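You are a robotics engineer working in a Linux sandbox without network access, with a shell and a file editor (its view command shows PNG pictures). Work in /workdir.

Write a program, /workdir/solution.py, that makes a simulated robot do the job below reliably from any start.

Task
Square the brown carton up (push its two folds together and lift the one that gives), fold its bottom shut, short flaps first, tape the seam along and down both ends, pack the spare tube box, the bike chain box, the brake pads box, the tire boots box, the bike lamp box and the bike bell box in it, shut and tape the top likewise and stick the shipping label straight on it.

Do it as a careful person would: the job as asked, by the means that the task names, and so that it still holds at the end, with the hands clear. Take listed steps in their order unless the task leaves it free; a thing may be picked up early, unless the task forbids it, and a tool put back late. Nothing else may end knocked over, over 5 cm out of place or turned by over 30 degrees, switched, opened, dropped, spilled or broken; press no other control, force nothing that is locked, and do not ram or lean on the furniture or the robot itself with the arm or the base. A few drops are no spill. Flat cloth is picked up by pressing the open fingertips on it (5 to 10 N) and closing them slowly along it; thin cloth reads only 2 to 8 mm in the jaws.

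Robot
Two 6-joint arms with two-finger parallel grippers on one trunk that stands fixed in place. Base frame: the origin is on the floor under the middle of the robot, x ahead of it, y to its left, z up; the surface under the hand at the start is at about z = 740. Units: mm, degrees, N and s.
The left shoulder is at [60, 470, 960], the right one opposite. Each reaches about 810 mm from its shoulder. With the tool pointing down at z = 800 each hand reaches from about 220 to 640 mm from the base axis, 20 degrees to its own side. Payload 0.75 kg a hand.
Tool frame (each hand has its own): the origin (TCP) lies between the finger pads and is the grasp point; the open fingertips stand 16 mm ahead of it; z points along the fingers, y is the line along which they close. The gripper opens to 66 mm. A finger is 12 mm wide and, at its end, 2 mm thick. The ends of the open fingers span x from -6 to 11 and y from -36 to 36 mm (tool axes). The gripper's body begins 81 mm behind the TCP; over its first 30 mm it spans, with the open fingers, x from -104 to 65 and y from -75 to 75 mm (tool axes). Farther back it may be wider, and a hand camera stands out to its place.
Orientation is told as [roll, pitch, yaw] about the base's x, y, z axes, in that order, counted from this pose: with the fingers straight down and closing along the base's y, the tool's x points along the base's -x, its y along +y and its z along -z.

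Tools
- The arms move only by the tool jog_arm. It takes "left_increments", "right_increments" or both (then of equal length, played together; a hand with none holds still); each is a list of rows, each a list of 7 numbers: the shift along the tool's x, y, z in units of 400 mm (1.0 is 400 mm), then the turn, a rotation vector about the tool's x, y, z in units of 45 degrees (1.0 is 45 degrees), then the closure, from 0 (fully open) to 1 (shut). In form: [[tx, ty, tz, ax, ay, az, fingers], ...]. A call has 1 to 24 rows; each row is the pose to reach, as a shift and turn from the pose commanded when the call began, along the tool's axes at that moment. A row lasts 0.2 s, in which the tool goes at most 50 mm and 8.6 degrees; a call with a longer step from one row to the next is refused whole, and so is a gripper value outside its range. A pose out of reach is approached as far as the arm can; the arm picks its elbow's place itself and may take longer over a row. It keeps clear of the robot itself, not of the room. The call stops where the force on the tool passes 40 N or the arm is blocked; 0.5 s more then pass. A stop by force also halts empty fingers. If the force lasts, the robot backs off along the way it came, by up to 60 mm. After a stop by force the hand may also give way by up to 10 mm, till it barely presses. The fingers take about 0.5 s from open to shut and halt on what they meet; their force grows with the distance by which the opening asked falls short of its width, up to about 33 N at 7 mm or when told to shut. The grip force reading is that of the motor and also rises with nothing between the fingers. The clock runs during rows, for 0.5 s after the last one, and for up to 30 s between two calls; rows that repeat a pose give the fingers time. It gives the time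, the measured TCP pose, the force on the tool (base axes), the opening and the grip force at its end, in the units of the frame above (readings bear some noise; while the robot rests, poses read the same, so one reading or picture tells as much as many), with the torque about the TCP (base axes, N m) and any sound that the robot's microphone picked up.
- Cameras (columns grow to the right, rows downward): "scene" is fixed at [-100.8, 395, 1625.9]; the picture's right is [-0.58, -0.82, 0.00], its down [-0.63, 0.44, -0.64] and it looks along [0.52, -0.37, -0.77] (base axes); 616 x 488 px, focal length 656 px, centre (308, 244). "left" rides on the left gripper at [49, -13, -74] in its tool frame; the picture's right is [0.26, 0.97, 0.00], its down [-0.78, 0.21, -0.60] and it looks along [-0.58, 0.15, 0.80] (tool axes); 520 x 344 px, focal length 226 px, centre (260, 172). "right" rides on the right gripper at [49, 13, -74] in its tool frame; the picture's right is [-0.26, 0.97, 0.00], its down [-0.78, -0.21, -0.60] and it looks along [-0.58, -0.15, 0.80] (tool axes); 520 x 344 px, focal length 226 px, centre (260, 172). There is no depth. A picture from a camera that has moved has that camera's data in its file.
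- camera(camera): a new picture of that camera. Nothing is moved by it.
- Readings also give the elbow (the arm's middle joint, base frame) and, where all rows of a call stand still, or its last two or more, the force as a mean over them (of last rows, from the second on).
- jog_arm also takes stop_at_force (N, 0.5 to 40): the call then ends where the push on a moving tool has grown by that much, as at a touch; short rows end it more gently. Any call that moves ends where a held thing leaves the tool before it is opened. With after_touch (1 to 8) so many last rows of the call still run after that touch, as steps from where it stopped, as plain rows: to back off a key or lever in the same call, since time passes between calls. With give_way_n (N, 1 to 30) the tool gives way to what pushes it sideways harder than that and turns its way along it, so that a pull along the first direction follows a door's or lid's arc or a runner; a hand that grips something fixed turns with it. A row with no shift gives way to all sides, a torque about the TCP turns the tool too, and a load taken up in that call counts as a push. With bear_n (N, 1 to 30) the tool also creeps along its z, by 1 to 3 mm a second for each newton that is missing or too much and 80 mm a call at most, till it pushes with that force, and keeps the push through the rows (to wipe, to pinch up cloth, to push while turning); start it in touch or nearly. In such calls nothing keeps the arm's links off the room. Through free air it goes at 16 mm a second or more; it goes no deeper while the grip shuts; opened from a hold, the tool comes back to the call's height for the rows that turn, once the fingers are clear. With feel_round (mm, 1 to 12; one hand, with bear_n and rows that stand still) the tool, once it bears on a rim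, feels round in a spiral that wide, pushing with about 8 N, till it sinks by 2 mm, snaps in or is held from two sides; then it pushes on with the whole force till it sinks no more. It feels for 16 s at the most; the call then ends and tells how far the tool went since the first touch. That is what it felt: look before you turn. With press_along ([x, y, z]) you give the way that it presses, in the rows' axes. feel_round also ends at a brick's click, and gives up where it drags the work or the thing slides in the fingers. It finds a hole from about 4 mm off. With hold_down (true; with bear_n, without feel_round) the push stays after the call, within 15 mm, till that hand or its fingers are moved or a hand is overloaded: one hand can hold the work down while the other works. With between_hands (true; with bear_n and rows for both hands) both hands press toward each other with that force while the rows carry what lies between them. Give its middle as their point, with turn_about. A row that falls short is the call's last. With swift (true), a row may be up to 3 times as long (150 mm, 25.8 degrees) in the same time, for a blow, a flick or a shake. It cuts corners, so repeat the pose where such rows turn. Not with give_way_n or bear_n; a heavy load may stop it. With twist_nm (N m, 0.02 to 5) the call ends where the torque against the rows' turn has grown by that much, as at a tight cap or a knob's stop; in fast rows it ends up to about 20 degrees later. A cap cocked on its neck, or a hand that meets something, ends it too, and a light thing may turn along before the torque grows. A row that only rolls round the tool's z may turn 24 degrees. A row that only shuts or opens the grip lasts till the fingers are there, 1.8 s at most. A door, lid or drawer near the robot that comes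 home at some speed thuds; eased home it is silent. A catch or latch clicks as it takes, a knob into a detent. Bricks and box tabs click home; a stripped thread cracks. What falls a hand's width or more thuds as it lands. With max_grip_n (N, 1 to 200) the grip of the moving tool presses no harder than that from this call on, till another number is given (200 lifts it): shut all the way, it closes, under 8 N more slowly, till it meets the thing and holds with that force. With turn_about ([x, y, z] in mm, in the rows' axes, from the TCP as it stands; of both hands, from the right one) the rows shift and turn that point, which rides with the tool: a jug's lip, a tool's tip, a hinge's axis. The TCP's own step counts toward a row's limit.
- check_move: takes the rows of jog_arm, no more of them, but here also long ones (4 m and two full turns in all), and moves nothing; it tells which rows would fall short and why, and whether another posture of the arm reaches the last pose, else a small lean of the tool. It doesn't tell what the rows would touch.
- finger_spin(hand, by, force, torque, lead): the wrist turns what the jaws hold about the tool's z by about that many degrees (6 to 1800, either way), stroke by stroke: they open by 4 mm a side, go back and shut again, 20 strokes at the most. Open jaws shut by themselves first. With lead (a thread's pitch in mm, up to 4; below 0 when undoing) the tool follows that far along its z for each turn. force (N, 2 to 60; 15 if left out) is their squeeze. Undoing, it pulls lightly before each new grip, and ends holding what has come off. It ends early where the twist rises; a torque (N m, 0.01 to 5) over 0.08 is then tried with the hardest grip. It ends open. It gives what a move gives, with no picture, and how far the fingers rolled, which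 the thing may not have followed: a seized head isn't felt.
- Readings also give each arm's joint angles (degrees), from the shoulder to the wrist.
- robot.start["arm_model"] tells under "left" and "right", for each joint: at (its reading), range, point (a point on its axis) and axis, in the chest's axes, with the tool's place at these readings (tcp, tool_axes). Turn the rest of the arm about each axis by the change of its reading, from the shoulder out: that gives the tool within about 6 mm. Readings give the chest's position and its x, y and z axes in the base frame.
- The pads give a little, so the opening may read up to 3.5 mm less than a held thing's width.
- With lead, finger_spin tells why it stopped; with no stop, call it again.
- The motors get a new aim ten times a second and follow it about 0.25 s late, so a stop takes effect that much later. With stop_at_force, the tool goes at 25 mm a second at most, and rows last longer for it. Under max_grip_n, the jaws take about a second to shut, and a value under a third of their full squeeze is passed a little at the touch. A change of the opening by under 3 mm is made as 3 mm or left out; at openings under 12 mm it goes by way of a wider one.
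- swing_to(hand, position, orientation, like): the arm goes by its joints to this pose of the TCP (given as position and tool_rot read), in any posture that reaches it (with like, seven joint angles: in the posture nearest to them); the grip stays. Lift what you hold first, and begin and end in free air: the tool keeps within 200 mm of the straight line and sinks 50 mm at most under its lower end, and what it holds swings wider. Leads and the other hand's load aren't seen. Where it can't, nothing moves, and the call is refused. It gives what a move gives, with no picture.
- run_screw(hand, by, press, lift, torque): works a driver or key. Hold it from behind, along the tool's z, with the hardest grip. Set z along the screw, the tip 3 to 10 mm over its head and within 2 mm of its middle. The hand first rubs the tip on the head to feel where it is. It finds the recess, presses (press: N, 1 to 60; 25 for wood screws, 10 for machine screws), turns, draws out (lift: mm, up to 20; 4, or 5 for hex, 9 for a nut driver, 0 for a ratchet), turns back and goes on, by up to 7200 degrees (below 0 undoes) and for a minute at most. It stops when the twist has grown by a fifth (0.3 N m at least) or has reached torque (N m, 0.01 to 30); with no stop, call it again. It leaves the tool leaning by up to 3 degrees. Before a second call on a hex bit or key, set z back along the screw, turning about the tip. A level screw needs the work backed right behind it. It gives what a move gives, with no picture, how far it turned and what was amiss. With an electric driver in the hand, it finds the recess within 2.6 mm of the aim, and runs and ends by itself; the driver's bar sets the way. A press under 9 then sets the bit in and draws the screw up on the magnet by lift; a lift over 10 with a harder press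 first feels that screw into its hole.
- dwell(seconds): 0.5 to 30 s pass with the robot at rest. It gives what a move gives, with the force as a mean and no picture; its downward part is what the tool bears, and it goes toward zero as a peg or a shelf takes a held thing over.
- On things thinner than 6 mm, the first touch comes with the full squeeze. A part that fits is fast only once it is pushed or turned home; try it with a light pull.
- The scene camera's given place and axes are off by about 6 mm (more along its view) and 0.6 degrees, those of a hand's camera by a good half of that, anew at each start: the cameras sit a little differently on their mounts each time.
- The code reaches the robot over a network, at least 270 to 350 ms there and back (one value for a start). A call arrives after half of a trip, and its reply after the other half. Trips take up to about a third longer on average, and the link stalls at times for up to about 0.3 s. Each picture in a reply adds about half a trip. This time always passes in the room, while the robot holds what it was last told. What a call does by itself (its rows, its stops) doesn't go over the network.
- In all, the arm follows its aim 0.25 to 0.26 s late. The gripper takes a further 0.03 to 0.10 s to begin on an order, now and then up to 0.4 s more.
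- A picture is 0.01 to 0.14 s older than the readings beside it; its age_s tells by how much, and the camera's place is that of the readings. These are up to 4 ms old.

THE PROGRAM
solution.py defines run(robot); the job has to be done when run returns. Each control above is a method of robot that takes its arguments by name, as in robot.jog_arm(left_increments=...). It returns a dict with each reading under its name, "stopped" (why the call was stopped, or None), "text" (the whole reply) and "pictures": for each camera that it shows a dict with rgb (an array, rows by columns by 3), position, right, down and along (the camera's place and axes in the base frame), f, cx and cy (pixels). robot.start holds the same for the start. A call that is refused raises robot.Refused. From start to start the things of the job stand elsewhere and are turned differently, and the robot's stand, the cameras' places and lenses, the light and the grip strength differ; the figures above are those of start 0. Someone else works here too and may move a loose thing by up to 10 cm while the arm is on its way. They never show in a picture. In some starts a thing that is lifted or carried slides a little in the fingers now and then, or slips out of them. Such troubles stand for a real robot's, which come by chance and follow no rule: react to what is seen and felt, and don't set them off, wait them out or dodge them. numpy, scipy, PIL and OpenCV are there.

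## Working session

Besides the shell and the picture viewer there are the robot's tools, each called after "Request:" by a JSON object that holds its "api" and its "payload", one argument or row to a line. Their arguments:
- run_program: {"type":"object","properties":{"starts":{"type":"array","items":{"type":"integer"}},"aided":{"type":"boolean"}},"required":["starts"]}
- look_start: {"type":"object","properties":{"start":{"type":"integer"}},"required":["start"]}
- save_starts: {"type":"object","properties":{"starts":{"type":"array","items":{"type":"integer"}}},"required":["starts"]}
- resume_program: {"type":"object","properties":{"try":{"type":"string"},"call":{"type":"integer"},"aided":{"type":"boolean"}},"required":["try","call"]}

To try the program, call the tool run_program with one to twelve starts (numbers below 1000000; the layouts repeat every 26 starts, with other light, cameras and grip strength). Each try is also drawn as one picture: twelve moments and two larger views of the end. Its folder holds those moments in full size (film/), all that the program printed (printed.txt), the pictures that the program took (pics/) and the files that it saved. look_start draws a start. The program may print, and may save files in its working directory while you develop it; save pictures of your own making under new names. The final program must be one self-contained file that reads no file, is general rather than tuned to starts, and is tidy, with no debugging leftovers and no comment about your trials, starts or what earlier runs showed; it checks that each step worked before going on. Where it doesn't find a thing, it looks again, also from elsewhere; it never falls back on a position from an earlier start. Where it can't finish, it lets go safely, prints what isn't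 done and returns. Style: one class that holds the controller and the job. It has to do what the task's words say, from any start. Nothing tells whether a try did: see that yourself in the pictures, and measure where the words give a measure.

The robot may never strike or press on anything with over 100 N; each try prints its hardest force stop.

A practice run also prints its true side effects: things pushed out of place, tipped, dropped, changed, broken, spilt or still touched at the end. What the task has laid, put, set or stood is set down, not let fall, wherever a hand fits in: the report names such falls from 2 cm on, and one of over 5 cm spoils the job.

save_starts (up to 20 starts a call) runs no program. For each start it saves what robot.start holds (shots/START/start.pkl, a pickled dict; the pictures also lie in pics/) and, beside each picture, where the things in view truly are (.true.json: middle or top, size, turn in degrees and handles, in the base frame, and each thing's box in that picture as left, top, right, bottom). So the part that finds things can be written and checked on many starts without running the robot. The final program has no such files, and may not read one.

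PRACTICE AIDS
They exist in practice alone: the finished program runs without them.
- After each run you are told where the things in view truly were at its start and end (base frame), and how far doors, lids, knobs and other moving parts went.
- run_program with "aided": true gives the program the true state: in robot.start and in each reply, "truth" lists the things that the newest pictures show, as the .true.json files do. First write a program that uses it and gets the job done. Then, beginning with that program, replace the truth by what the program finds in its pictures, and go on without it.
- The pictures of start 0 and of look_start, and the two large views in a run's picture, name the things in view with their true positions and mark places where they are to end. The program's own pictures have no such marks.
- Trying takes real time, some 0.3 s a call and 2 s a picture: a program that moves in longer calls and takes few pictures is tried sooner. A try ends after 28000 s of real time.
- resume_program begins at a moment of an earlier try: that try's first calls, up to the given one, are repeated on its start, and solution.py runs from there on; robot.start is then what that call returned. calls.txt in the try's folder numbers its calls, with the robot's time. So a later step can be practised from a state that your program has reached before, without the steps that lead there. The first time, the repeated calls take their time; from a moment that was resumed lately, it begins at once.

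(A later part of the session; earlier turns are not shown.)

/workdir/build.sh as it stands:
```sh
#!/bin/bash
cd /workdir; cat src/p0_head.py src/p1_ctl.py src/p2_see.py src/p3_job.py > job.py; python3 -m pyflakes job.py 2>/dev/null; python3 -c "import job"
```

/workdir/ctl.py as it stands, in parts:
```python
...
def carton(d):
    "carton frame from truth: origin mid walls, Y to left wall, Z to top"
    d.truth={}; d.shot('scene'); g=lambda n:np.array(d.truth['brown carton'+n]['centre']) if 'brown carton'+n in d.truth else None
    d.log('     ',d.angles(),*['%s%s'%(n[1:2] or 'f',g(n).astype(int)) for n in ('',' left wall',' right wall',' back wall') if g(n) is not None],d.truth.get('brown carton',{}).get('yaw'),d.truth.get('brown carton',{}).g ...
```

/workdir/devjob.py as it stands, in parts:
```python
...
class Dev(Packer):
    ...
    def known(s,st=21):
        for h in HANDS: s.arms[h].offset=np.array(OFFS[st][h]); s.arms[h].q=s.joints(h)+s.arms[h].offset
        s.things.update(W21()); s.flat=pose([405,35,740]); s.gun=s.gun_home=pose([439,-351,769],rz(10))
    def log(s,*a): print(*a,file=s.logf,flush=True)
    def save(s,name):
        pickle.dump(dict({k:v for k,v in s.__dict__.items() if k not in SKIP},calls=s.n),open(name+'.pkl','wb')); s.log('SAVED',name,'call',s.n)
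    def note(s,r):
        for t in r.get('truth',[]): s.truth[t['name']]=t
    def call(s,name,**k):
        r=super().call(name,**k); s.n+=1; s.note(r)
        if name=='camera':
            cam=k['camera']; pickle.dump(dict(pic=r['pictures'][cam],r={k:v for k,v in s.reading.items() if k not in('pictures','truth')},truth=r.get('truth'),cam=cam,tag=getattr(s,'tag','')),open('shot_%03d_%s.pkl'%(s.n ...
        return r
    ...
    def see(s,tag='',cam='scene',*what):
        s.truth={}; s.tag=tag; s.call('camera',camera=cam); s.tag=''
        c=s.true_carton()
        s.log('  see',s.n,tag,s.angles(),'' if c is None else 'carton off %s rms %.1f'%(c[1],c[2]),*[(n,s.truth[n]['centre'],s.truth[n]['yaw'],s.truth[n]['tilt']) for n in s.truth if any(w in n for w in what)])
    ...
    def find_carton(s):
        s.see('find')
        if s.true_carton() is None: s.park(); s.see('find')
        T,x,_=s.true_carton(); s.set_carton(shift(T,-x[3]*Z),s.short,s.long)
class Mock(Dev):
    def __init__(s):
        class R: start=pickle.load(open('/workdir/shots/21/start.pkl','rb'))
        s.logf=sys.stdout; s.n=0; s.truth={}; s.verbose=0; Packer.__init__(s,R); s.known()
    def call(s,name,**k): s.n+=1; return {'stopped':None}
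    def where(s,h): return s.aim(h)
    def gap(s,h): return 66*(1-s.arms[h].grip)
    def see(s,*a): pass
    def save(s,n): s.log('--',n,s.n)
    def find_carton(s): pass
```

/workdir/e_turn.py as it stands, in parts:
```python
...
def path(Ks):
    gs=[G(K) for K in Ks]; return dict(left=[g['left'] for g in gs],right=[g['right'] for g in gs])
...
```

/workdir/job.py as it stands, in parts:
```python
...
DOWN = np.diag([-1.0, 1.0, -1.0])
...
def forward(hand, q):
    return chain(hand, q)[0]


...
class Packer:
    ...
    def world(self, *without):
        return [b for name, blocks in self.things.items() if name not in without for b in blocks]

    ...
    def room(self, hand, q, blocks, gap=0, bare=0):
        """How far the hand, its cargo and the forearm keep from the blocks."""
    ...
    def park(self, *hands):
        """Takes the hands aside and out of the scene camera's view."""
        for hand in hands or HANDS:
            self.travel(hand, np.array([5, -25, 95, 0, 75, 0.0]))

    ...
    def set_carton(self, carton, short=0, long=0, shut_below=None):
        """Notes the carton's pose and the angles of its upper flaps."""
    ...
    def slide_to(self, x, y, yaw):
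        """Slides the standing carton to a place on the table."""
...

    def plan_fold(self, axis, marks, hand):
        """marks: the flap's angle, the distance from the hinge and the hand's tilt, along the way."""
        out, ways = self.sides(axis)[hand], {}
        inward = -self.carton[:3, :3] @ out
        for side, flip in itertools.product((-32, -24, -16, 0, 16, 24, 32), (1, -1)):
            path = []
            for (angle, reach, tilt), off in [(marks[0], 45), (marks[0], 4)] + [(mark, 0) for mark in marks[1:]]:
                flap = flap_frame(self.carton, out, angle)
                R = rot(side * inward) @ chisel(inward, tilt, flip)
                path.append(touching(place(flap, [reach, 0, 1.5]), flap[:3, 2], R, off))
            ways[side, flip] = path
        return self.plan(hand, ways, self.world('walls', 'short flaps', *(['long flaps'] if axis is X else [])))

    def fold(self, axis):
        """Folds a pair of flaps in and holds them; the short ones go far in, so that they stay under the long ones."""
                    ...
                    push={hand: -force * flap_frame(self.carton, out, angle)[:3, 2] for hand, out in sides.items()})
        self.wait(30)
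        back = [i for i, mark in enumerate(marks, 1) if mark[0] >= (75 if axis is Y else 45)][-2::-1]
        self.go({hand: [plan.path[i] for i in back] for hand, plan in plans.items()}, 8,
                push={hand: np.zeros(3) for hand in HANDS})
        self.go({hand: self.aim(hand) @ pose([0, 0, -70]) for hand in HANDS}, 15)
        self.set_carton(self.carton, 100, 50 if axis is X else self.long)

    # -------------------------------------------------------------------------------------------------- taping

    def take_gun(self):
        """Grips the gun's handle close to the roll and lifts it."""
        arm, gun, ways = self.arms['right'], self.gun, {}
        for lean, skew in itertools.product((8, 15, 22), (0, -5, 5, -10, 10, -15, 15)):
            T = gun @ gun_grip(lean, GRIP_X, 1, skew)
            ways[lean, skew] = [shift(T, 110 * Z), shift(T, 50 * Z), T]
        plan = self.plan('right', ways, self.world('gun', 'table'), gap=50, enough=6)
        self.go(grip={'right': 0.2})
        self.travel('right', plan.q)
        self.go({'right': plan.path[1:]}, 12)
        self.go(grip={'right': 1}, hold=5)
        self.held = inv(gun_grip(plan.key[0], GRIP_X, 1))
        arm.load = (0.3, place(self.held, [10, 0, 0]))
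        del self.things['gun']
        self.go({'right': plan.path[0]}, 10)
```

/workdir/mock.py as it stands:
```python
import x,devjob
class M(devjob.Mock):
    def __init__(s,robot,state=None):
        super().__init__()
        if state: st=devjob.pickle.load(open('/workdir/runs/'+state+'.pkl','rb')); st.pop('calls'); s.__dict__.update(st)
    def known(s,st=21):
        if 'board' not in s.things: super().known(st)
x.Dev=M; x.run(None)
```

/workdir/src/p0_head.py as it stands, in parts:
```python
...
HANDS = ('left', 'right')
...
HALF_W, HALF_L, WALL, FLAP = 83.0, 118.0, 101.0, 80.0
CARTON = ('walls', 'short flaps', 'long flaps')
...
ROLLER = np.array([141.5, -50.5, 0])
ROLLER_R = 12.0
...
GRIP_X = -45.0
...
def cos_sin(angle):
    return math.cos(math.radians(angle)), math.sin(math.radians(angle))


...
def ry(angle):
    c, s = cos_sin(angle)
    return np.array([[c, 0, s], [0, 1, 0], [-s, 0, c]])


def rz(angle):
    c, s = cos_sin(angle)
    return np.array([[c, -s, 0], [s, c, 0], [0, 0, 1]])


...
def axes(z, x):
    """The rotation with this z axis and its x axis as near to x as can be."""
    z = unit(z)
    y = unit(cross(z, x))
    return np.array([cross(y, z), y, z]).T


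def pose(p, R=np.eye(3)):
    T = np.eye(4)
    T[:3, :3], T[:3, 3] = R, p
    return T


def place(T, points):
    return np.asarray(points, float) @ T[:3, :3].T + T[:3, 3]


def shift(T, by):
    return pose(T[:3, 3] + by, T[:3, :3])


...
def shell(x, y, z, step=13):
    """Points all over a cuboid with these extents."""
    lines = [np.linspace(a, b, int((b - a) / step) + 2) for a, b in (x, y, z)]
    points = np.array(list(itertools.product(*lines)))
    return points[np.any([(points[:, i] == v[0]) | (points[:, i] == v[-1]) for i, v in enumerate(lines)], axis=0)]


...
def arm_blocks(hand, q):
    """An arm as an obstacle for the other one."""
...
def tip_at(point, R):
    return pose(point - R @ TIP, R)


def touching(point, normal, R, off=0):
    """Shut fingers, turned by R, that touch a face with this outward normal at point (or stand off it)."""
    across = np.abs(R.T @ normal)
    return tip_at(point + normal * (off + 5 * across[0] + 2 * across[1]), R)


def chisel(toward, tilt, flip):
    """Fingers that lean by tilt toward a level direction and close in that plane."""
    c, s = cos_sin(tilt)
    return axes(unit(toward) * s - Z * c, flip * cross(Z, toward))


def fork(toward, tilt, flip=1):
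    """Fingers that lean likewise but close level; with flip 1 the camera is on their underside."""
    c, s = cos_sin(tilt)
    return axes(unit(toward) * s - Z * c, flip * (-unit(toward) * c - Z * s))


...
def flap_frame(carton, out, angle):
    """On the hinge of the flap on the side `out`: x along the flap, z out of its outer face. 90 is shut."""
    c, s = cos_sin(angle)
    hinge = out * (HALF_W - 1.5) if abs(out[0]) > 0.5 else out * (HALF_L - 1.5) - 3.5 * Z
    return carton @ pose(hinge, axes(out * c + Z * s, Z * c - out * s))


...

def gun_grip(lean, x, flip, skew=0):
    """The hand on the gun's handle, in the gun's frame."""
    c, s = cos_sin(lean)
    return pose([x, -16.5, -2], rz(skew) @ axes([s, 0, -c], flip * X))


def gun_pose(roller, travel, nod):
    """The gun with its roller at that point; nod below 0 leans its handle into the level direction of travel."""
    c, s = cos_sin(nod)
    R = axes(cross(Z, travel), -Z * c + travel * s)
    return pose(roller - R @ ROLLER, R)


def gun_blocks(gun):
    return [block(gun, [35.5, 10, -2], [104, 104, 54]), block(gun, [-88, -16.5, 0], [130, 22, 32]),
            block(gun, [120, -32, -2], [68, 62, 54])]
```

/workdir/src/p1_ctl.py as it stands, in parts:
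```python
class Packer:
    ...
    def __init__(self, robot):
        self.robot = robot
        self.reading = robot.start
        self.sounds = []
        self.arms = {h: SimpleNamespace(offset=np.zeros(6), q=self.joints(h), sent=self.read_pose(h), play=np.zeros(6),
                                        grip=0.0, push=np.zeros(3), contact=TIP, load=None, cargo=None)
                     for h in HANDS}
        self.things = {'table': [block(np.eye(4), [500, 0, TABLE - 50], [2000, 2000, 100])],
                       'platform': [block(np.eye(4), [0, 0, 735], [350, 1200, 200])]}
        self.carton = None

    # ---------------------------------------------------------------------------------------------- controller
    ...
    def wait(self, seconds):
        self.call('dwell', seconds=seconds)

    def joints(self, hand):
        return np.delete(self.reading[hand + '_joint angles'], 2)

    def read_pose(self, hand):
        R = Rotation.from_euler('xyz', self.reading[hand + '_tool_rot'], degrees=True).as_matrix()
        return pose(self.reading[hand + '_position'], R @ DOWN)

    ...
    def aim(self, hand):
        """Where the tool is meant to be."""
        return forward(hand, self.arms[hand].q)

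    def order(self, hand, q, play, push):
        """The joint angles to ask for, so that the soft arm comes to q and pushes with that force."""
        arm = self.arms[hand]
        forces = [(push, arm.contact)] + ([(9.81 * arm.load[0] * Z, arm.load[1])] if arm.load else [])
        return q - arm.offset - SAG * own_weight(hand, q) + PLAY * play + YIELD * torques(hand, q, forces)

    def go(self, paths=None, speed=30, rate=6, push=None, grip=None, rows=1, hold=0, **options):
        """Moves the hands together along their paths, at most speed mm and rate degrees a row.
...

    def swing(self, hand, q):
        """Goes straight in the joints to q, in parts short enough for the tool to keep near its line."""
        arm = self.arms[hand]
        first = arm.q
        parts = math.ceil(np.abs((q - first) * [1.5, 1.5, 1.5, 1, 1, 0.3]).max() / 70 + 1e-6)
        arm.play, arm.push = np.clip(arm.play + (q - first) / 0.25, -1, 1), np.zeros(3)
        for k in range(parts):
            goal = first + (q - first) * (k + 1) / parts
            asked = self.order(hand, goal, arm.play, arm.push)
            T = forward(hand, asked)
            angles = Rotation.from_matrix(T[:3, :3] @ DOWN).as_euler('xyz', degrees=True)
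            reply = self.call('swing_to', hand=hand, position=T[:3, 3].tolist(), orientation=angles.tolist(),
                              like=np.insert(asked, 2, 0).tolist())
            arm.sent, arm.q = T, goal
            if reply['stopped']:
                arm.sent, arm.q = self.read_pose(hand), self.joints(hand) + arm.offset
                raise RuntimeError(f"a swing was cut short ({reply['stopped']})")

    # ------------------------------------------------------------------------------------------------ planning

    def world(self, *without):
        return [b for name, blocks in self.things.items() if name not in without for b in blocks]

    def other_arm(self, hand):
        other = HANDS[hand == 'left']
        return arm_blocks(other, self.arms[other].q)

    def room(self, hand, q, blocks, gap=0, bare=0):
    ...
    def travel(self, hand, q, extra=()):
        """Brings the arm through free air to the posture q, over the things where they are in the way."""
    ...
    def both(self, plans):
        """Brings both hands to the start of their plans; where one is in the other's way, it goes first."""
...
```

```bash
cd /workdir
cat > x.py <<'E'
from devjob import *
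def run(robot):
    d=Dev(robot); d.known(); d.verbose=0; d.park()
    def sw(q,like=True):
        q=np.array(q,float); T=forward('right',q); assert d.room('right',q,d.world(),66)>40
        try: r=robot.swing_to(hand='right',position=T[:3,3].tolist(),orientation=Rotation.from_matrix(T[:3,:3]@DOWN).as_euler('xyz',degrees=True).tolist(),**(dict(like=np.insert(q,2,0).tolist()) if like else {}))
        except robot.Refused as e: return 'X'
        return 'o' if abs(np.delete(r['right_joint angles'],2)-q).max()<8 else 'f%s'%np.delete(r['right_joint angles'],2)
    a=np.array([34.9,-3.9,117.8,2.9,-18.9,20.1]); b=np.array([37.5,-3.6,139.9,-12.5,-67,15.7])
    d.log(sw([32,-4,96,18,29,24]),sw(a),sw(b),sw(b,False),sw(a),sw((a+b)/2),sw(b),sw(a))
    for j5a in (70,40,10,-20,-50):
        out=[]
        for j5b in (70,40,10,-20,-50,-80):
            r0=''.join(sw([10,-10,110,0,j,0]) for j in (10,(10+j5a)/2,j5a))
            out.append('%s>%d%s'%(r0,j5b,sw([10,-10,110,0,j5b,0])))
            if j5b<-30 and out[-1][-1]=='o': sw([10,-10,110,0,-45,0]); sw([10,-10,110,0,-20,0])
        d.log(j5a,*out)
E
```

```text
(no output)
```

Request:
{"api": "resume_program", "payload": {
  "try": "runs/043_start21",
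  "call": 1
}}

```text
start 21: the program ran to its end; ended at 238 s after 151 calls; force stops 0; side effects: none; picture: runs/045_start21/film.png
truly, at the start (base frame, mm): brown carton middle [405.0, 35.0, 742.0], turned -90.0 degrees; spare tube box middle [535.0, 345.0, 760.0], turned -4.0 degrees; brown carton inside top [360.0, 35.0, 823.0], turned -90.0 degrees; bike chain box middle [525.0, 240.0, 752.0], turned 3.0 degrees; brake pads box middle [410.0, 350.0, 751.0], turned 5.0 degrees; tire boots box middle [405.0, 245.0, 751.0], turned -6.0 degrees; bike lamp box middle [305.0, 345.0, 757.0], turned -86.0 degrees; bike bell box middle [305.0, 240.0, 759.0], turned -95.0 degrees; shipping label middle [490.0, -500.0, 815.0], turned -90.0 degrees; brown carton back bottom flap middle [314.0, -125.0, 751.0], turned to 0.0 degrees (shut 90.0, open 0.0); brown carton back wall middle [405.0, -125.0, 751.0], turned to 178.0 degrees (shut 90.0, open 0.0); brown carton front bottom flap middle [314.0, 35.0, 742.0], turned to 0.0 degrees (shut 90.0, open 0.0); brown carton left bottom flap middle [318.0, 70.0, 748.0], turned to 0.0 degrees (shut 90.0, open 0.0); brown carton back top flap middle [496.0, -125.0, 751.0], turned to 0.0 degrees (shut 90.0, open 0.0); brown carton left wall middle [405.0, 70.0, 748.0], turned to 2.0 degrees (shut 90.0, open 0.0); brown carton front top flap middle [496.0, 35.0, 742.0], turned to 0.0 degrees (shut 90.0, open 0.0)
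truly, at the end (base frame, mm): brown carton middle [405.0, 35.0, 742.0], turned -90.0 degrees; spare tube box middle [535.0, 345.0, 760.0], turned -4.0 degrees; brown carton inside top [360.0, 35.0, 823.0], turned -90.0 degrees; bike chain box middle [525.0, 240.0, 752.0], turned 3.0 degrees; brake pads box middle [410.0, 350.0, 751.0], turned 5.0 degrees; tire boots box middle [405.0, 245.0, 751.0], turned -6.0 degrees; bike lamp box middle [305.0, 345.0, 757.0], turned -86.0 degrees; bike bell box middle [305.0, 240.0, 759.0], turned -95.0 degrees; shipping label middle [490.0, -500.0, 815.0], turned -90.0 degrees
truly, parts that move: brown carton back bottom flap turns from 90 (shut) to 0 (open) degrees: 0 at the start, 0 to 0 on the way, 0 at the end; brown carton back wall turns from 90 (shut) to 0 (open) degrees: 178 at the start, 178 to 178 on the way, 178 at the end; brown carton front bottom flap turns from 90 (shut) to 0 (open) degrees: 0 at the start, 0 to 0 on the way, 0 at the end; brown carton left bottom flap turns from 90 (shut) to 0 (open) degrees: 0 at the start, 0 to 0 on the way, 0 at the end; brown carton back top flap turns from 90 (shut) to 0 (open) degrees: 0 at the start, 0 to 0 on the way, 0 at the end; brown carton left wall turns from 90 (shut) to 0 (open) degrees: 2 at the start, 2 to 2 on the way, 2 at the end; brown carton front top flap turns from 90 (shut) to 0 (open) degrees: 0 at the start, 0 to 0 on the way, 0 at the end
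```

```bash
cd /workdir; ./last.sh
```

```text
runs/045_start21
o o X X o o o o
70 ooo>70o ooo>40o ooo>10o ooo>-20o ooo>-50o ooo>-80o
40 ooo>70o ooo>40o ooo>10o ooo>-20o ooo>-50o ooo>-80o
10 ooo>70o ooo>40o ooo>10o ooo>-20o ooo>-50o ooo>-80o
-20 ooo>70o ooo>40o ooo>10o ooo>-20o ooo>-50o ooo>-80o
-50 ooo>70o ooo>40o ooo>10o ooo>-20o ooo>-50o ooo>-80o
```

```bash
cd /workdir; python3 - <<'P'
s=open('src/p1_ctl.py').read()
a=s.index("    def swing(self, hand, q):"); b=s.index("    # ------------------------------------------------------------------------------------------------ planning")
s=s[:a]+'''    def swing(self, hand, q):
        """Goes straight in the joints to q, in parts short enough for the robot to take them as they are."""
        arm = self.arms[hand]
        arm.play, arm.push = np.clip(arm.play + (q - arm.q) / 0.25, -1, 1), np.zeros(3)
        parts = math.ceil(np.abs((q - arm.q) * [1.5, 1.5, 1.5, 1, 1, 0.3]).max() / 70 + 1e-6)
        goals = list(np.linspace(arm.q, q, parts + 1)[1:])
        while goals:
            asked = self.order(hand, goals[0], arm.play, arm.push)
            T = forward(hand, asked)
            angles = Rotation.from_matrix(T[:3, :3] @ DOWN).as_euler('xyz', degrees=True)
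            try:
                reply = self.call('swing_to', hand=hand, position=T[:3, 3].tolist(), orientation=angles.tolist(),
                                  like=np.insert(asked, 2, 0).tolist())
            except self.robot.Refused as refusal:
                if np.abs(goals[0] - arm.q).max() < 5:
                    raise RuntimeError(f'the {hand} arm cannot swing on') from refusal
                goals.insert(0, (arm.q + goals[0]) / 2)
                continue
            arm.sent, arm.q = T, goals.pop(0)
            if reply['stopped']:
                arm.sent, arm.q = self.read_pose(hand), self.joints(hand) + arm.offset
                raise RuntimeError(f"a swing was cut short ({reply['stopped']})")

'''+s[b:]
open('src/p1_ctl.py','w').write(s)
s=open('devjob.py').read()
s=s.replace("""        r=super().call(name,**k); s.n+=1; s.note(r)
""","""        s.n+=1
        try: r=super().call(name,**k)
        except s.robot.Refused as e: s.log('  refused',name,e); raise
        s.note(r)
""")
s=s.replace("class R: start=","class R: Refused=KeyError; start=")
open('devjob.py','w').write(s)
P
./build.sh; cat > x.py <<'E'
from devjob import *
def run(robot):
    d=Dev(robot,'042_start21/short'); d.verbose=0
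    d.slide_to(400,-90,53); d.save('slid')
    d.fold(X); d.find_carton(); d.save('long'); d.verbose=1
    d.park('right'); d.take_gun(); d.see('gun','scene','gun'); d.see('gun','right','gun')
    d.go({'right':shift(d.aim('right'),120*Z)},12); d.see('gun','scene','gun'); d.see('gun','right','gun'); d.save('gun')
E
python3 mock.py | tail -n 3
```

```text
#42 r[404 -376 862]e[0 0 0]F[-1 -1 0]
#43 r[404 -376 982]e[0 0 0]F[-1 -1 0]
-- gun 43
```

Request:
{"api": "resume_program", "payload": {
  "try": "runs/042_start21",
  "call": 73,
  "aided": true
}}

```text
start 21: the program ran to its end; ended at 295 s after 51 calls; force stops 0; side effects: bs gun is still touched; picture: runs/046_start21/film.png
truly, at the start (base frame, mm): brown carton middle [405.0, 35.0, 742.0], turned -90.0 degrees; spare tube box middle [535.0, 345.0, 760.0], turned -4.0 degrees; brown carton inside top [360.0, 35.0, 823.0], turned -90.0 degrees; bike chain box middle [525.0, 240.0, 752.0], turned 3.0 degrees; brake pads box middle [410.0, 350.0, 751.0], turned 5.0 degrees; tire boots box middle [405.0, 245.0, 751.0], turned -6.0 degrees; bike lamp box middle [305.0, 345.0, 757.0], turned -86.0 degrees; bike bell box middle [305.0, 240.0, 759.0], turned -95.0 degrees; shipping label middle [490.0, -500.0, 815.0], turned -90.0 degrees; brown carton back bottom flap middle [314.0, -125.0, 751.0], turned to 0.0 degrees (shut 90.0, open 0.0); brown carton back wall middle [405.0, -125.0, 751.0], turned to 178.0 degrees (shut 90.0, open 0.0); brown carton front bottom flap middle [314.0, 35.0, 742.0], turned to 0.0 degrees (shut 90.0, open 0.0); brown carton left bottom flap middle [318.0, 70.0, 748.0], turned to 0.0 degrees (shut 90.0, open 0.0); brown carton back top flap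 middle [496.0, -125.0, 751.0], turned to 0.0 degrees (shut 90.0, open 0.0); brown carton left wall middle [405.0, 70.0, 748.0], turned to 2.0 degrees (shut 90.0, open 0.0); brown carton front top flap middle [496.0, 35.0, 742.0], turned to 0.0 degrees (shut 90.0, open 0.0)
truly, at the end (base frame, mm): brown carton middle [315.0, -202.0, 871.0], turned -35.0 degrees; spare tube box middle [535.0, 345.0, 760.0], turned -4.0 degrees; brown carton inside top [361.0, -135.0, 916.0], turned -35.0 degrees; bike chain box middle [525.0, 240.0, 752.0], turned 3.0 degrees; brake pads box middle [410.0, 350.0, 751.0], turned 5.0 degrees; tire boots box middle [405.0, 246.0, 751.0], turned -5.0 degrees; bike lamp box middle [305.0, 345.0, 757.0], turned -86.0 degrees; bike bell box middle [305.0, 240.0, 759.0], turned -95.0 degrees; shipping label middle [490.0, -500.0, 815.0], turned -90.0 degrees; red tape gun middle [443.0, -362.0, 970.0], turned -5.0 degrees; brown carton back bottom flap middle [413.0, -72.0, 963.0], turned to 1.4 degrees (shut 90.0, open 0.0); brown carton back wall middle [414.0, -71.0, 871.0], turned to 92.4 degrees (shut 90.0, open 0.0); brown carton left bottom flap middle [300.0, -94.0, 911.0], turned to 100.2 degrees (shut 90.0, open 0.0); brown carton front bottom flap middle [333.0, -176.0, 947.0], turned to 52.3 degrees (shut 90.0, open 0.0); brown carton right bottom flap middle [428.0, -179.0, 912.0], turned to 99.4 degrees (shut 90.0, open 0.0); brown carton right wall middle [460.0, -203.0, 871.0], turned to 87.6 degrees (shut 90.0, open 0.0)
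truly, parts that move: brown carton back bottom flap turns from 90 (shut) to 0 (open) degrees: 0 at the start, -3.3 to 14.6 on the way, 1.4 at the end; brown carton back wall turns from 90 (shut) to 0 (open) degrees: 178 at the start, 45 to 178 on the way, 92.4 at the end; brown carton front bottom flap turns from 90 (shut) to 0 (open) degrees: 0 at the start, 0 to 88.6 on the way, 52.3 at the end; brown carton left bottom flap turns from 90 (shut) to 0 (open) degrees: 0 at the start, 0 to 163.9 on the way, 100.2 at the end; brown carton back top flap turns from 90 (shut) to 0 (open) degrees: 0 at the start, -1.2 to 2.2 on the way, 0 at the end; brown carton left wall turns from 90 (shut) to 0 (open) degrees: 2 at the start, 2 to 135 on the way, 87.6 at the end; brown carton front top flap turns from 90 (shut) to 0 (open) degrees: 0 at the start, 0 to 1.4 on the way, 1.4 at the end; brown carton left top flap turns from 90 (shut) to 0 (open) degrees: 0 at the start, 0 to 0 on the way, -0 at the end
```

```bash
cd /workdir; ./last.sh 3 1.1
```

```text
runs/046_start21
resumed 042_start21/short
  plan l (-45, 1) 15 ease 15 44 platform 7 [24 41 80 56 84 22]
  plan r (-75, -1) 16 ease 17 44 gun 7 [ 35  20 146  -8 -66  12]
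  refused swing_to it found no way there; nothing moved
  see 89 find kbf=-1 kw=92 lbf=101 ltf=0 lw=87 rbf=101 rtf=0 carton off [-0.8  0.7  0.2  0.8] rms 1.0
SAVED slid call 89
  plan l (32, 1) 19 ease 21 99 [ 29  43  55  64  75 139]
  plan r (32, -1) 20 ease 30 99 [ 26 -15 141 -89 -39  11]
  see 112 find kbf=1 kw=92 fbf=52 ftf=1 lbf=100 lw=87 rbf=99 carton off [-35.3 -47.5   0.9   0.7] rms 1.1
SAVED long call 112
  plan r (8, -15) 5 ease 15 23 feeder 4 [  17    4  121   -4   45 -154]
#115 r[386 -441 1183]e[-2 0 2]F[-2 -1 -6]g53
#117 r[402 -376 750]e[-2 0 -2]F[2 0 2]g53
#118 r[401 -374 749]e[-3 2 -3]F[-2 2 4]g22
#119 r[402 -375 860]e[-2 1 -1]F[2 1 -11]g22
  see 120 gun kbf=1 kw=92 lbf=100 rbf=99 rtf=0 carton off [0.9 0.1 0.2 0.8] rms 1.1 ('red tape gun', [445.0, -362.0, 854.0], -5.0, 38)
  see 121 gun kbf=1 kw=92 lbf=100 rbf=99 rw=87 carton off [0.9 0.2 0.3 0.6] rms 1.1 ('red tape gun', [445.0, -362.0, 854.0], -5.0, 38)
#122 r[401 -374 979]e[-2 1 -3]F[1 0 -10]g22
  see 123 gun kbf=1 kw=92 fbf=52 lbf=100 rbf=99 rw=87 carton off [0.6 0.4 0.1 0.6] rms 1.1 ('red tape gun', [443.0, -362.0, 970.0], -5.0, 41)
  see 124 gun kbf=1 kw=92 fbf=52 lbf=100 rbf=99 rw=87 carton off [0.6 0.4 0.1 0.6] rms 1.1 ('red tape gun', [443.0, -362.0, 970.0], -5.0, 41)
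SAVED gun call 124
```

View /workdir/v/a.png

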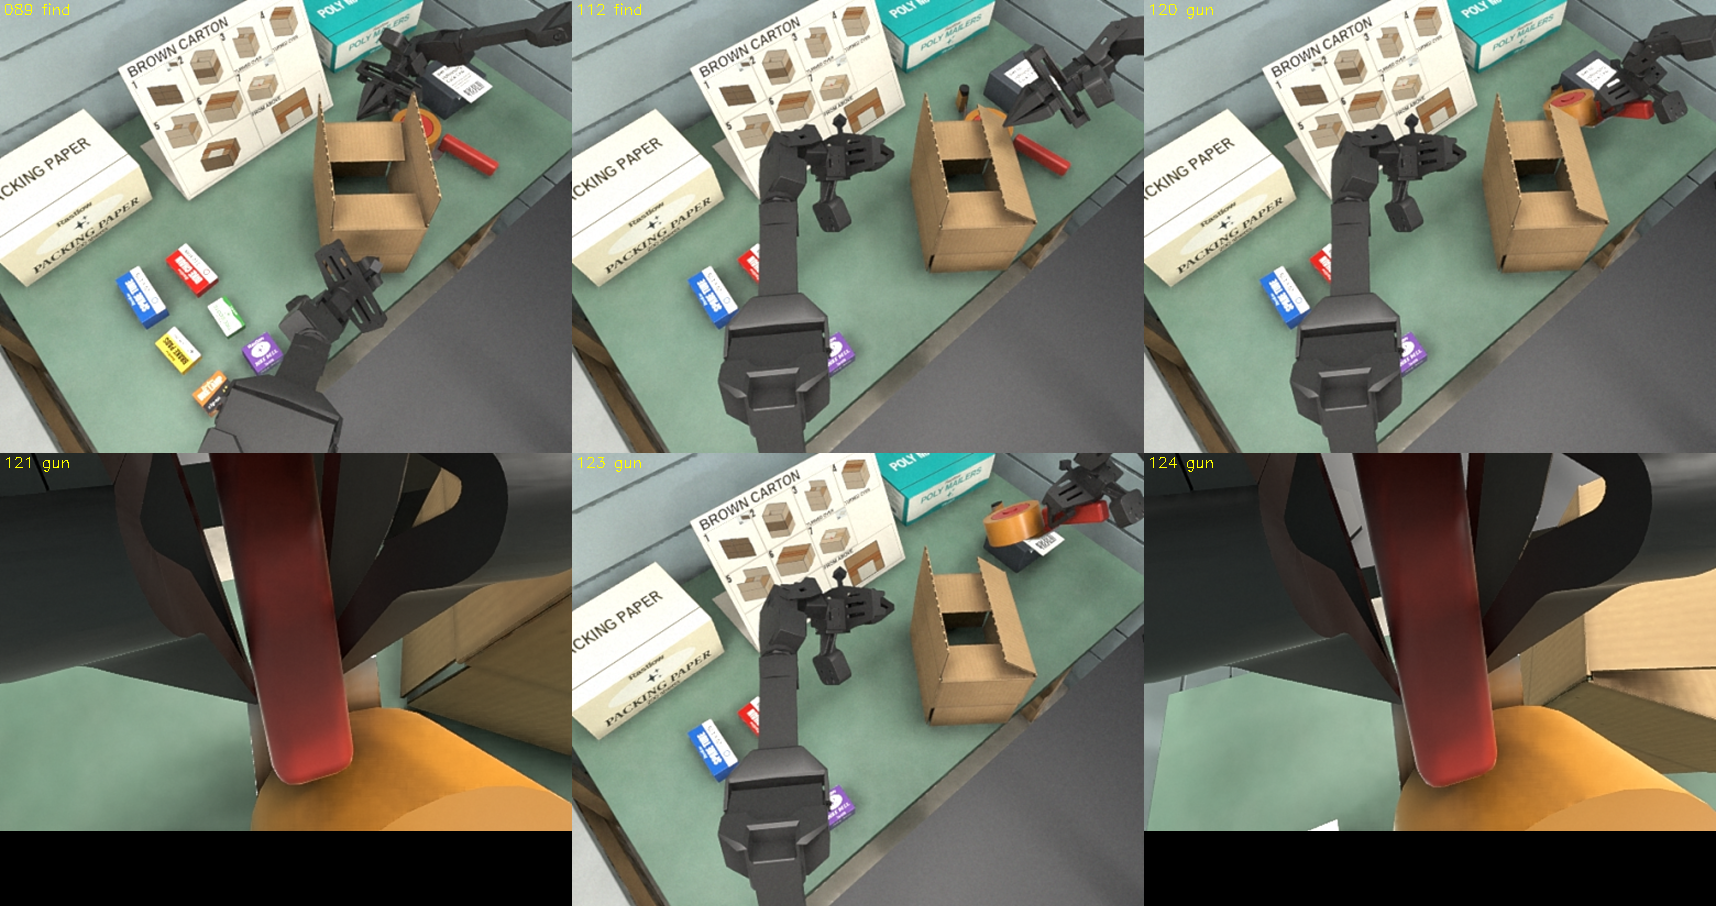

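```bash
cd /workdir
python3 - <<'P'
s=open('src/p3_job.py').read()
a=s.index("    def plan_fold("); b=s.index("    # -------------------------------------------------------------------------------------------------- taping")
s=s[:a]+'''    def plan_fold(self, hand, out, marks):
        """marks: the flap's angle, the inner finger's distance from the hinge, the hand's tilt, gap and stand-off."""
        inward, ways = -self.carton[:3, :3] @ out, {}
        for side, flip in itertools.product((-32, -24, -16, -8, 0, 8, 16, 24, 32), (1, -1)):
            ways[side, flip] = []
            for angle, reach, tilt, gap, off in marks:
                flap, R = flap_frame(self.carton, out, angle), chisel(inward, tilt, flip) @ ry(side)
                T = touching(place(flap, [reach, 0, 1.5]), flap[:3, 2], R, off)
                ways[side, flip].append(T @ pose([0, -flip * gap / 2, 0]))
        return self.plan(hand, ways, self.world('walls', 'short flaps', *(['long flaps'] if out[0] else [])))

    def fold(self, axis):
        """Folds a pair of flaps in and holds them; the short ones go far in, so that they stay under the long ones.

        While the creases are stiff the hands are open: their lower fingers keep the carton between them.
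        """
        short = axis is Y
        first = min(self.short if short else self.long, 30)
        marks = [(first, 70, 68 - first / 2, 64, off) for off in (45, 4)]
        marks += [(angle, 70, 68 - angle / 2 - 2, 64, 0) for angle in (10, 20, 32, 45) if angle > first]
        shut = len(marks)
        for angle in (45, 60, 75, 90, 105, 120, 135, 145, 155, 162)[:None if short else 4]:
            reach = np.interp(angle, [60, 120], [68, 38])
            marks.append((angle, reach, np.interp(angle, [45, 90, 130, 160], [43, 30, 12, -8]) if short else 45, 0, 0))
        sides = self.sides(axis)
        plans = {hand: self.plan_fold(hand, out, marks) for hand, out in sides.items()}
        self.go(grip={hand: 0 for hand in HANDS})
        self.both(plans)
        self.go({hand: plan.path[1] for hand, plan in plans.items()}, 10)
        for i, (angle, reach, *_) in enumerate(marks[2:], 2):
            force = 1000 * np.interp(angle, [10, 30, 60], [0.25, 0.25, 0.2]) / reach
            if i == shut:
                self.go(grip={hand: 1 for hand in HANDS})
            self.go({hand: plan.path[i] for hand, plan in plans.items()}, 6,
                    push={hand: -force * flap_frame(self.carton, out, angle)[:3, 2] for hand, out in sides.items()})
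        self.wait(30)
        self.go({hand: plan.path[-2:shut + (1 if short else -1):-1] for hand, plan in plans.items()}, 8,
                push={hand: np.zeros(3) for hand in HANDS})
        self.go({hand: self.aim(hand) @ pose([0, 0, -70]) for hand in HANDS}, 15)
        self.set_carton(self.carton, 100, self.long if short else 50)

'''+s[b:]
s=s.replace('''        self.held = inv(gun_grip(plan.key[0], GRIP_X, 1))
        arm.load = (0.3, place(self.held, [10, 0, 0]))
        del self.things['gun']
        self.go({'right': plan.path[0]}, 10)
''','''        self.hold_gun(inv(gun_grip(49, GRIP_X - 6, -12)))
        del self.things['gun']
        self.go({'right': shift(plan.path[-1], 220 * Z)}, 10)

    def hold_gun(self, held):
        """Notes the gun's pose in the right hand's frame."""
        arm, self.held = self.arms['right'], held
        arm.load, arm.contact = (0.3, place(held, [10, 0, 0])), place(held, ROLLER)
        arm.cargo = np.vstack([place(T, shell(*np.c_[-half, half], 20)) for T, half in gun_blocks(held)])

    def press_top(self, ways, force, gap):
        """The left hand bears on the long flaps, by the best of the ways."""
        plan = self.plan('left', ways, self.world(*CARTON) + self.other_arm('left'), gap)
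        self.go(grip={'left': 0 if gap else 1})
        self.travel('left', plan.q)
        self.go({'left': plan.path[1:]}, 8)
        self.go(push={'left': -force * Z}, rows=3)
        return plan.path[0]

    def tape(self):
        """Lays one strip up the far end, along the seam and down the near end, and cuts it there."""
        top = shift(self.carton if self.carton[1, 1] > 0 else self.carton @ pose([0, 0, 0], rz(180)), 1.5 * Z)
        across, along = top[:3, 0], top[:3, 1]
        end = HALF_L + ROLLER_R

        def hand(y, z, nod):
            return gun_pose(place(top, [0, y, z]), along, nod) @ inv(self.held)

        def roll(marks, forward, down, speed=5):
            self.go({'right': [hand(*mark) for mark in marks]}, speed, 3, push={'right': forward * along - down * Z})

        def corner(sign, angles, nod):
            return [(sign * (HALF_L + ROLLER_R * cos_sin(a)[0]), ROLLER_R * cos_sin(a)[1], nod) for a in angles]

        course = [(-end - 45, 60, -5), (-end - 20, -38, -5), (-end, -38, -5), (-HALF_L, 12, -5), (-20, 12, -20),
                  (HALF_L, 12, -50), (end, -80, -50), (end, -80, -25), (end + 40, -50, -25), (end + 40, 60, -25)]
        plan = self.plan('right', {0: [hand(*mark) for mark in course]}, [], least=-4)
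        self.park('left')
        self.travel('right', plan.q)
        self.look_at_gun()
        ways = {tilt: [tip_at(place(top, [0, 85, z]), fork(-along, tilt)) for z in (85, 3)] for tilt in (25, 35, 45)}
        above = self.press_top(ways, 12, 66)
        self.set_carton(self.carton, self.short, 90)
        roll(course[1:2], 0, 0, 15)
        roll(course[2:3], 0, 0, 3)
        roll(course[2:3], 3, 0)
        self.debug('far')
        roll([(-end, 0, -5)], 3, -2)
        self.debug('far up')
        roll(corner(-1, (30, 60, 90), -5), 2, 2, 3)
        roll([(-100, 12, -8)], 2, 4)
        roll(course[4:5], 2, 4)
        self.debug('mid')
        self.go({'left': above}, 10, push={'left': np.zeros(3)})
        ways = {(yaw, flip): [touching(place(top, [50, -20, 0]), Z, chisel(rz(yaw) @ -across, 47, flip), off)
                              for off in (50, 0)] for yaw in (-30, -15, 0, 15, 30) for flip in (1, -1)}
        above = self.press_top(ways, 8, 0)
        roll(course[5:6], 2, 4)
        self.debug('edge')
        roll(corner(1, (60, 30, 0), -50), -1, 3, 3)
        roll([(end, -20, -50)], -2.5, 2)
        roll(course[6:7], -2.5, 2)
        self.debug('down')
        for nod in (-40, -35, -30, -25):
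            roll([(end + max(0, nod + 38) * 0.4, -80, nod)], -2.5, 0)
        self.debug('cut')
        roll(course[8:], 0, 0, 10)
        self.go({'left': above}, 10, push={'left': np.zeros(3)})
''')
s=s.replace("gun_grip(lean, GRIP_X, 1, skew)","gun_grip(lean, GRIP_X, -2, skew)")
s=s.replace("        arm, gun, ways = self.arms['right'], self.gun, {}","        gun, ways = self.gun, {}")
open('src/p3_job.py','w').write(s)
s=open('src/p0_head.py').read()
s=s.replace("def gun_grip(lean, x, flip, skew=0):","def gun_grip(lean, x, z, skew=0):").replace("return pose([x, -16.5, -2], rz(skew) @ axes([s, 0, -c], flip * X))","return pose([x, -16.5, z], rz(skew) @ axes([s, 0, -c], X))")
open('src/p0_head.py','w').write(s)
s=open('src/p1_ctl.py').read()
s=s.replace("""        return arm_blocks(other, self.arms[other].q)
""","""        held = gun_blocks(self.aim(other) @ self.held) if other == 'right' and self.held is not None else []
        return arm_blocks(other, self.arms[other].q) + held
""").replace("        self.carton = None\n","        self.carton = self.held = None\n")
open('src/p1_ctl.py','w').write(s)
s=open('devjob.py').read()
s=s.replace("class Mock(Dev):","""    def debug(s,tag): s.see(tag,'scene','gun'); s.save(tag.replace(' ','_')); s.gun_error()
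    def true_gun(s):
        t=s.truth.get('red tape gun')
        return t and np.array(t['centre'])
    def gun_error(s):
        if s.true_gun() is not None and s.held is not None:
            G=s.where('right')@s.held; s.log('   gun centre off (gun axes)',G[:3,:3].T@(s.true_gun()-G[:3,3]))
    def look_at_gun(s): s.debug('gun')
class Mock(Dev):
    def debug(s,tag): pass""")
open('devjob.py','w').write(s)
P
./build.sh; cat > x.py <<'E'
from devjob import *
def run(robot):
    d=Dev(robot,'046_start21/slid'); d.verbose=0
    d.fold(X); d.find_carton(); d.save('long')
    d.park('right'); d.take_gun(); d.verbose=1; d.tape(); d.park('left'); d.debug('done')
E
python3 mock.py | grep -v '^#'; python3 -c "
from job import *
print(chisel(X,60,1)@Y)"
```

```text
  plan l (-32, -1) 20 ease 27 90 board 0 [ 28  37  78  82  59 -31]
  plan r (-32, -1) 20 ease 31 99 [ 14   0 140 -89 -64 -35]
-- long 22
  plan r (8, -15) 5 ease 15 23 feeder 4 [  17    4  121   -4   45 -154]
  plan r 0 20 ease 25 99 [ 23  22  45  16  74 -30]
  plan l 35 20 ease 37 99 [ 68  22  72 -21  55  38]
  plan l (30, 1) 19 ease 20 99 [  43   42   50 -138  -61   24]
[0.5       0.        0.8660254]
```

Request:
{"api": "resume_program", "payload": {
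  "try": "runs/046_start21",
  "call": 89,
  "aided": true
}}

```text
start 21: the program crashed; ended at 337 s after 56 calls; force stops 0; side effects: bs gun is still touched; picture: runs/047_start21/film.png
truly, at the start (base frame, mm): brown carton middle [405.0, 35.0, 742.0], turned -90.0 degrees; spare tube box middle [535.0, 345.0, 760.0], turned -4.0 degrees; brown carton inside top [360.0, 35.0, 823.0], turned -90.0 degrees; bike chain box middle [525.0, 240.0, 752.0], turned 3.0 degrees; brake pads box middle [410.0, 350.0, 751.0], turned 5.0 degrees; tire boots box middle [405.0, 245.0, 751.0], turned -6.0 degrees; bike lamp box middle [305.0, 345.0, 757.0], turned -86.0 degrees; bike bell box middle [305.0, 240.0, 759.0], turned -95.0 degrees; shipping label middle [490.0, -500.0, 815.0], turned -90.0 degrees; brown carton back bottom flap middle [314.0, -125.0, 751.0], turned to 0.0 degrees (shut 90.0, open 0.0); brown carton back wall middle [405.0, -125.0, 751.0], turned to 178.0 degrees (shut 90.0, open 0.0); brown carton front bottom flap middle [314.0, 35.0, 742.0], turned to 0.0 degrees (shut 90.0, open 0.0); brown carton left bottom flap middle [318.0, 70.0, 748.0], turned to 0.0 degrees (shut 90.0, open 0.0); brown carton back top flap middle [496.0, -125.0, 751.0], turned to 0.0 degrees (shut 90.0, open 0.0); brown carton left wall middle [405.0, 70.0, 748.0], turned to 2.0 degrees (shut 90.0, open 0.0); brown carton front top flap middle [496.0, 35.0, 742.0], turned to 0.0 degrees (shut 90.0, open 0.0)
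truly, at the end (base frame, mm): spare tube box middle [535.0, 345.0, 760.0], turned -4.0 degrees; brown carton inside top [394.0, -91.0, 916.0], turned -36.0 degrees; bike chain box middle [525.0, 240.0, 752.0], turned 3.0 degrees; brake pads box middle [410.0, 350.0, 751.0], turned 5.0 degrees; tire boots box middle [405.0, 246.0, 751.0], turned -5.0 degrees; bike lamp box middle [305.0, 345.0, 757.0], turned -86.0 degrees; bike bell box middle [305.0, 240.0, 759.0], turned -95.0 degrees; shipping label middle [490.0, -500.0, 815.0], turned -90.0 degrees; red tape gun middle [405.0, -105.0, 1090.0], turned -36.0 degrees; brown carton left bottom flap middle [333.0, -48.0, 911.0], turned to 100.1 degrees (shut 90.0, open 0.0); brown carton left wall middle [301.0, -23.0, 871.0], turned to 88.4 degrees (shut 90.0, open 0.0); brown carton front bottom flap middle [369.0, -124.0, 922.0], turned to 90.6 degrees (shut 90.0, open 0.0); brown carton back bottom flap middle [421.0, -61.0, 922.0], turned to 90.6 degrees (shut 90.0, open 0.0); brown carton back wall middle [446.0, -28.0, 871.0], turned to 91.6 degrees (shut 90.0, open 0.0); brown carton right bottom flap middle [458.0, -137.0, 912.0], turned to 99.4 degrees (shut 90.0, open 0.0); brown carton left top flap middle [301.0, -23.0, 784.0], turned to -0.0 degrees (shut 90.0, open 0.0)
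truly, parts that move: brown carton back bottom flap turns from 90 (shut) to 0 (open) degrees: 0 at the start, -1.5 to 90.6 on the way, 90.6 at the end; brown carton back wall turns from 90 (shut) to 0 (open) degrees: 178 at the start, 91.3 to 178 on the way, 91.6 at the end; brown carton front bottom flap turns from 90 (shut) to 0 (open) degrees: 0 at the start, 0 to 90.7 on the way, 90.6 at the end; brown carton left bottom flap turns from 90 (shut) to 0 (open) degrees: 0 at the start, 0 to 101.5 on the way, 100.1 at the end; brown carton back top flap turns from 90 (shut) to 0 (open) degrees: 0 at the start, 0 to 2.1 on the way, 1.1 at the end; brown carton left wall turns from 90 (shut) to 0 (open) degrees: 2 at the start, 2 to 88.7 on the way, 88.4 at the end; brown carton front top flap turns from 90 (shut) to 0 (open) degrees: 0 at the start, 0 to 5.2 on the way, 1.6 at the end; brown carton right bottom flap turns from 90 (shut) to 0 (open) degrees: 101.5 at the start, 99.4 to 101.5 on the way, 99.4 at the end
Traceback (most recent call last):
  File "/workdir/job.py", line 444, in swing
    reply = self.call('swing_to', hand=hand, position=T[:3, 3].tolist(), orientation=angles.tolist(),
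  File "/workdir/devjob.py", line 32, in call
    try: r=super().call(name,**k)
           ~~~~~~~~~~~~^^^^^^^^^^
  File "/workdir/job.py", line 340, in call
    reply = getattr(self.robot, name)(**arguments)
Refused: it found no way there; nothing moved

The above exception was the direct cause of the following exception:

Traceback (most recent call last):
  File "/workdir/x.py", line 5, in run
    d.park('right'); d.take_gun(); d.verbose=1; d.tape(); d.park('left'); d.debug('done')
                                                ~~~~~~^^
  File "/workdir/job.py", line 770, in tape
    above = self.press_top(ways, 8, 0)
  File "/workdir/job.py", line 728, in press_top
    self.travel('left', plan.q)
    ~~~~~~~~~~~^^^^^^^^^^^^^^^^
  File "/workdir/job.py", line 523, in travel
    self.swing(hand, np.array(stop))
    ~~~~~~~~~~^^^^^^^^^^^^^^^^^^^^^^
  File "/workdir/job.py", line 448, in swing
    raise RuntimeError(f'the {hand} arm cannot swing on') from refusal
RuntimeError: the left arm cannot swing on
```

```bash
cd /workdir; ./last.sh 3 1.1 200,0,616,330
```

```text
runs/047_start21
resumed 046_start21/slid
  plan l (-32, -1) 20 ease 27 90 board 0 [ 28  37  78  82  59 -31]
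  plan r (-32, -1) 20 ease 31 99 [ 14   0 140 -89 -64 -35]
  see 112 find kbf=53 kw=91 fbf=53 ftf=1 lbf=100 lw=88 rbf=99 rw=88 carton off [-4.4 -4.5 -0.1  0.7] rms 0.6
SAVED long call 112
  plan r (8, -15) 5 ease 15 23 feeder 4 [  17    4  121   -4   45 -154]
  plan r 0 20 ease 28 99 [ 23  20  48  16  73 -31]
  see 124 gun kbf=53 kw=91 fbf=53 lbf=100 rbf=99 rw=88 carton off [ 0.2  0.1 -0.   0.6] rms 0.6 ('red tape gun', [566.0, -220.0, 1121.0], -45.0, 89)
SAVED gun call 124
   gun centre off (gun axes) [ 0.2  2.  -2. ]
  plan l 35 20 ease 38 99 [ 68  23  71 -21  56  39]
#125 l[386 443 1181]e[-2 2 0]F[5 -1 6]
#128 l[326 -47 937]e[-1 -4 12]F[0 -2 10]
#129 l[327 -46 925]e[0 -3 0]F[3 -7 19]
#130 r[542 -180 1059]e[1 0 -5]F[14 8 0]g22
#131 r[526 -168 1060]e[1 0 -5]F[14 7 0]g22
#132 r[525 -168 1060]e[0 -1 -4]F[16 7 0]g22
  see 133 far kbf=90 kw=91 fbf=90 lbf=100 ltf=0 lw=88 carton off [-0.2  0.3 -0.   0.8] rms 0.6 ('red tape gun', [530.0, -195.0, 1024.0], -41.0, 90)
SAVED far call 133
   gun centre off (gun axes) [ 1.8  0.2 -1.1]
#134 r[524 -166 1106]e[-1 2 3]F[-2 -5 -10]g22
  see 135 far up kbf=90 kw=91 fbf=90 lbf=100 ltf=0 lw=88 carton off [-0.2  0.3 -0.   0.8] rms 0.6 ('red tape gun', [529.0, -193.0, 1070.0], -34.0, 90)
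SAVED far_up call 135
   gun centre off (gun axes) [ 1.   0.8 -0.4]
#136 r[517 -161 1112]e[2 -1 -2]F[13 5 1]g22
#137 r[494 -143 1116]e[0 0 1]F[10 6 7]g22 rip
#138 r[399 -73 1115]e[-4 3 1]F[6 8 6]g22 rip, rip, rip, rip
#139 r[394 -70 1115]e[-6 3 2]F[3 4 3]g22 rip
  see 140 mid kbf=90 kw=91 fbf=90 lbf=100 ltf=0 lw=88 carton off [-0.2  0.5 -0.2  0.8] rms 0.6 ('red tape gun', [404.0, -102.0, 1085.0], -37.0, 90)
SAVED mid call 140
   gun centre off (gun axes) [0.9 0.  0.4]
#141 l[320 -38 982]e[-6 4 -25]F[-2 3 -18]
  plan l (30, 1) 19 ease 20 99 [  43   43   50 -138  -61   24]
#142 l[320 -38 984]e[-6 4 -24]F[1 -4 -16]
  refused swing_to it found no way there; nothing moved
  refused swing_to it found no way there; nothing moved
  refused swing_to it found no way there; nothing moved
  File "/workdir/x.py", line 5, in run
    d.park('right'); d.take_gun(); d.verbose=1; d.tape(); d.park('left'); d.debug('done')
                                                ~~~~~~^^
  File "/workdir/job.py", line 770, in tape
    above = self.press_top(ways, 8, 0)
```

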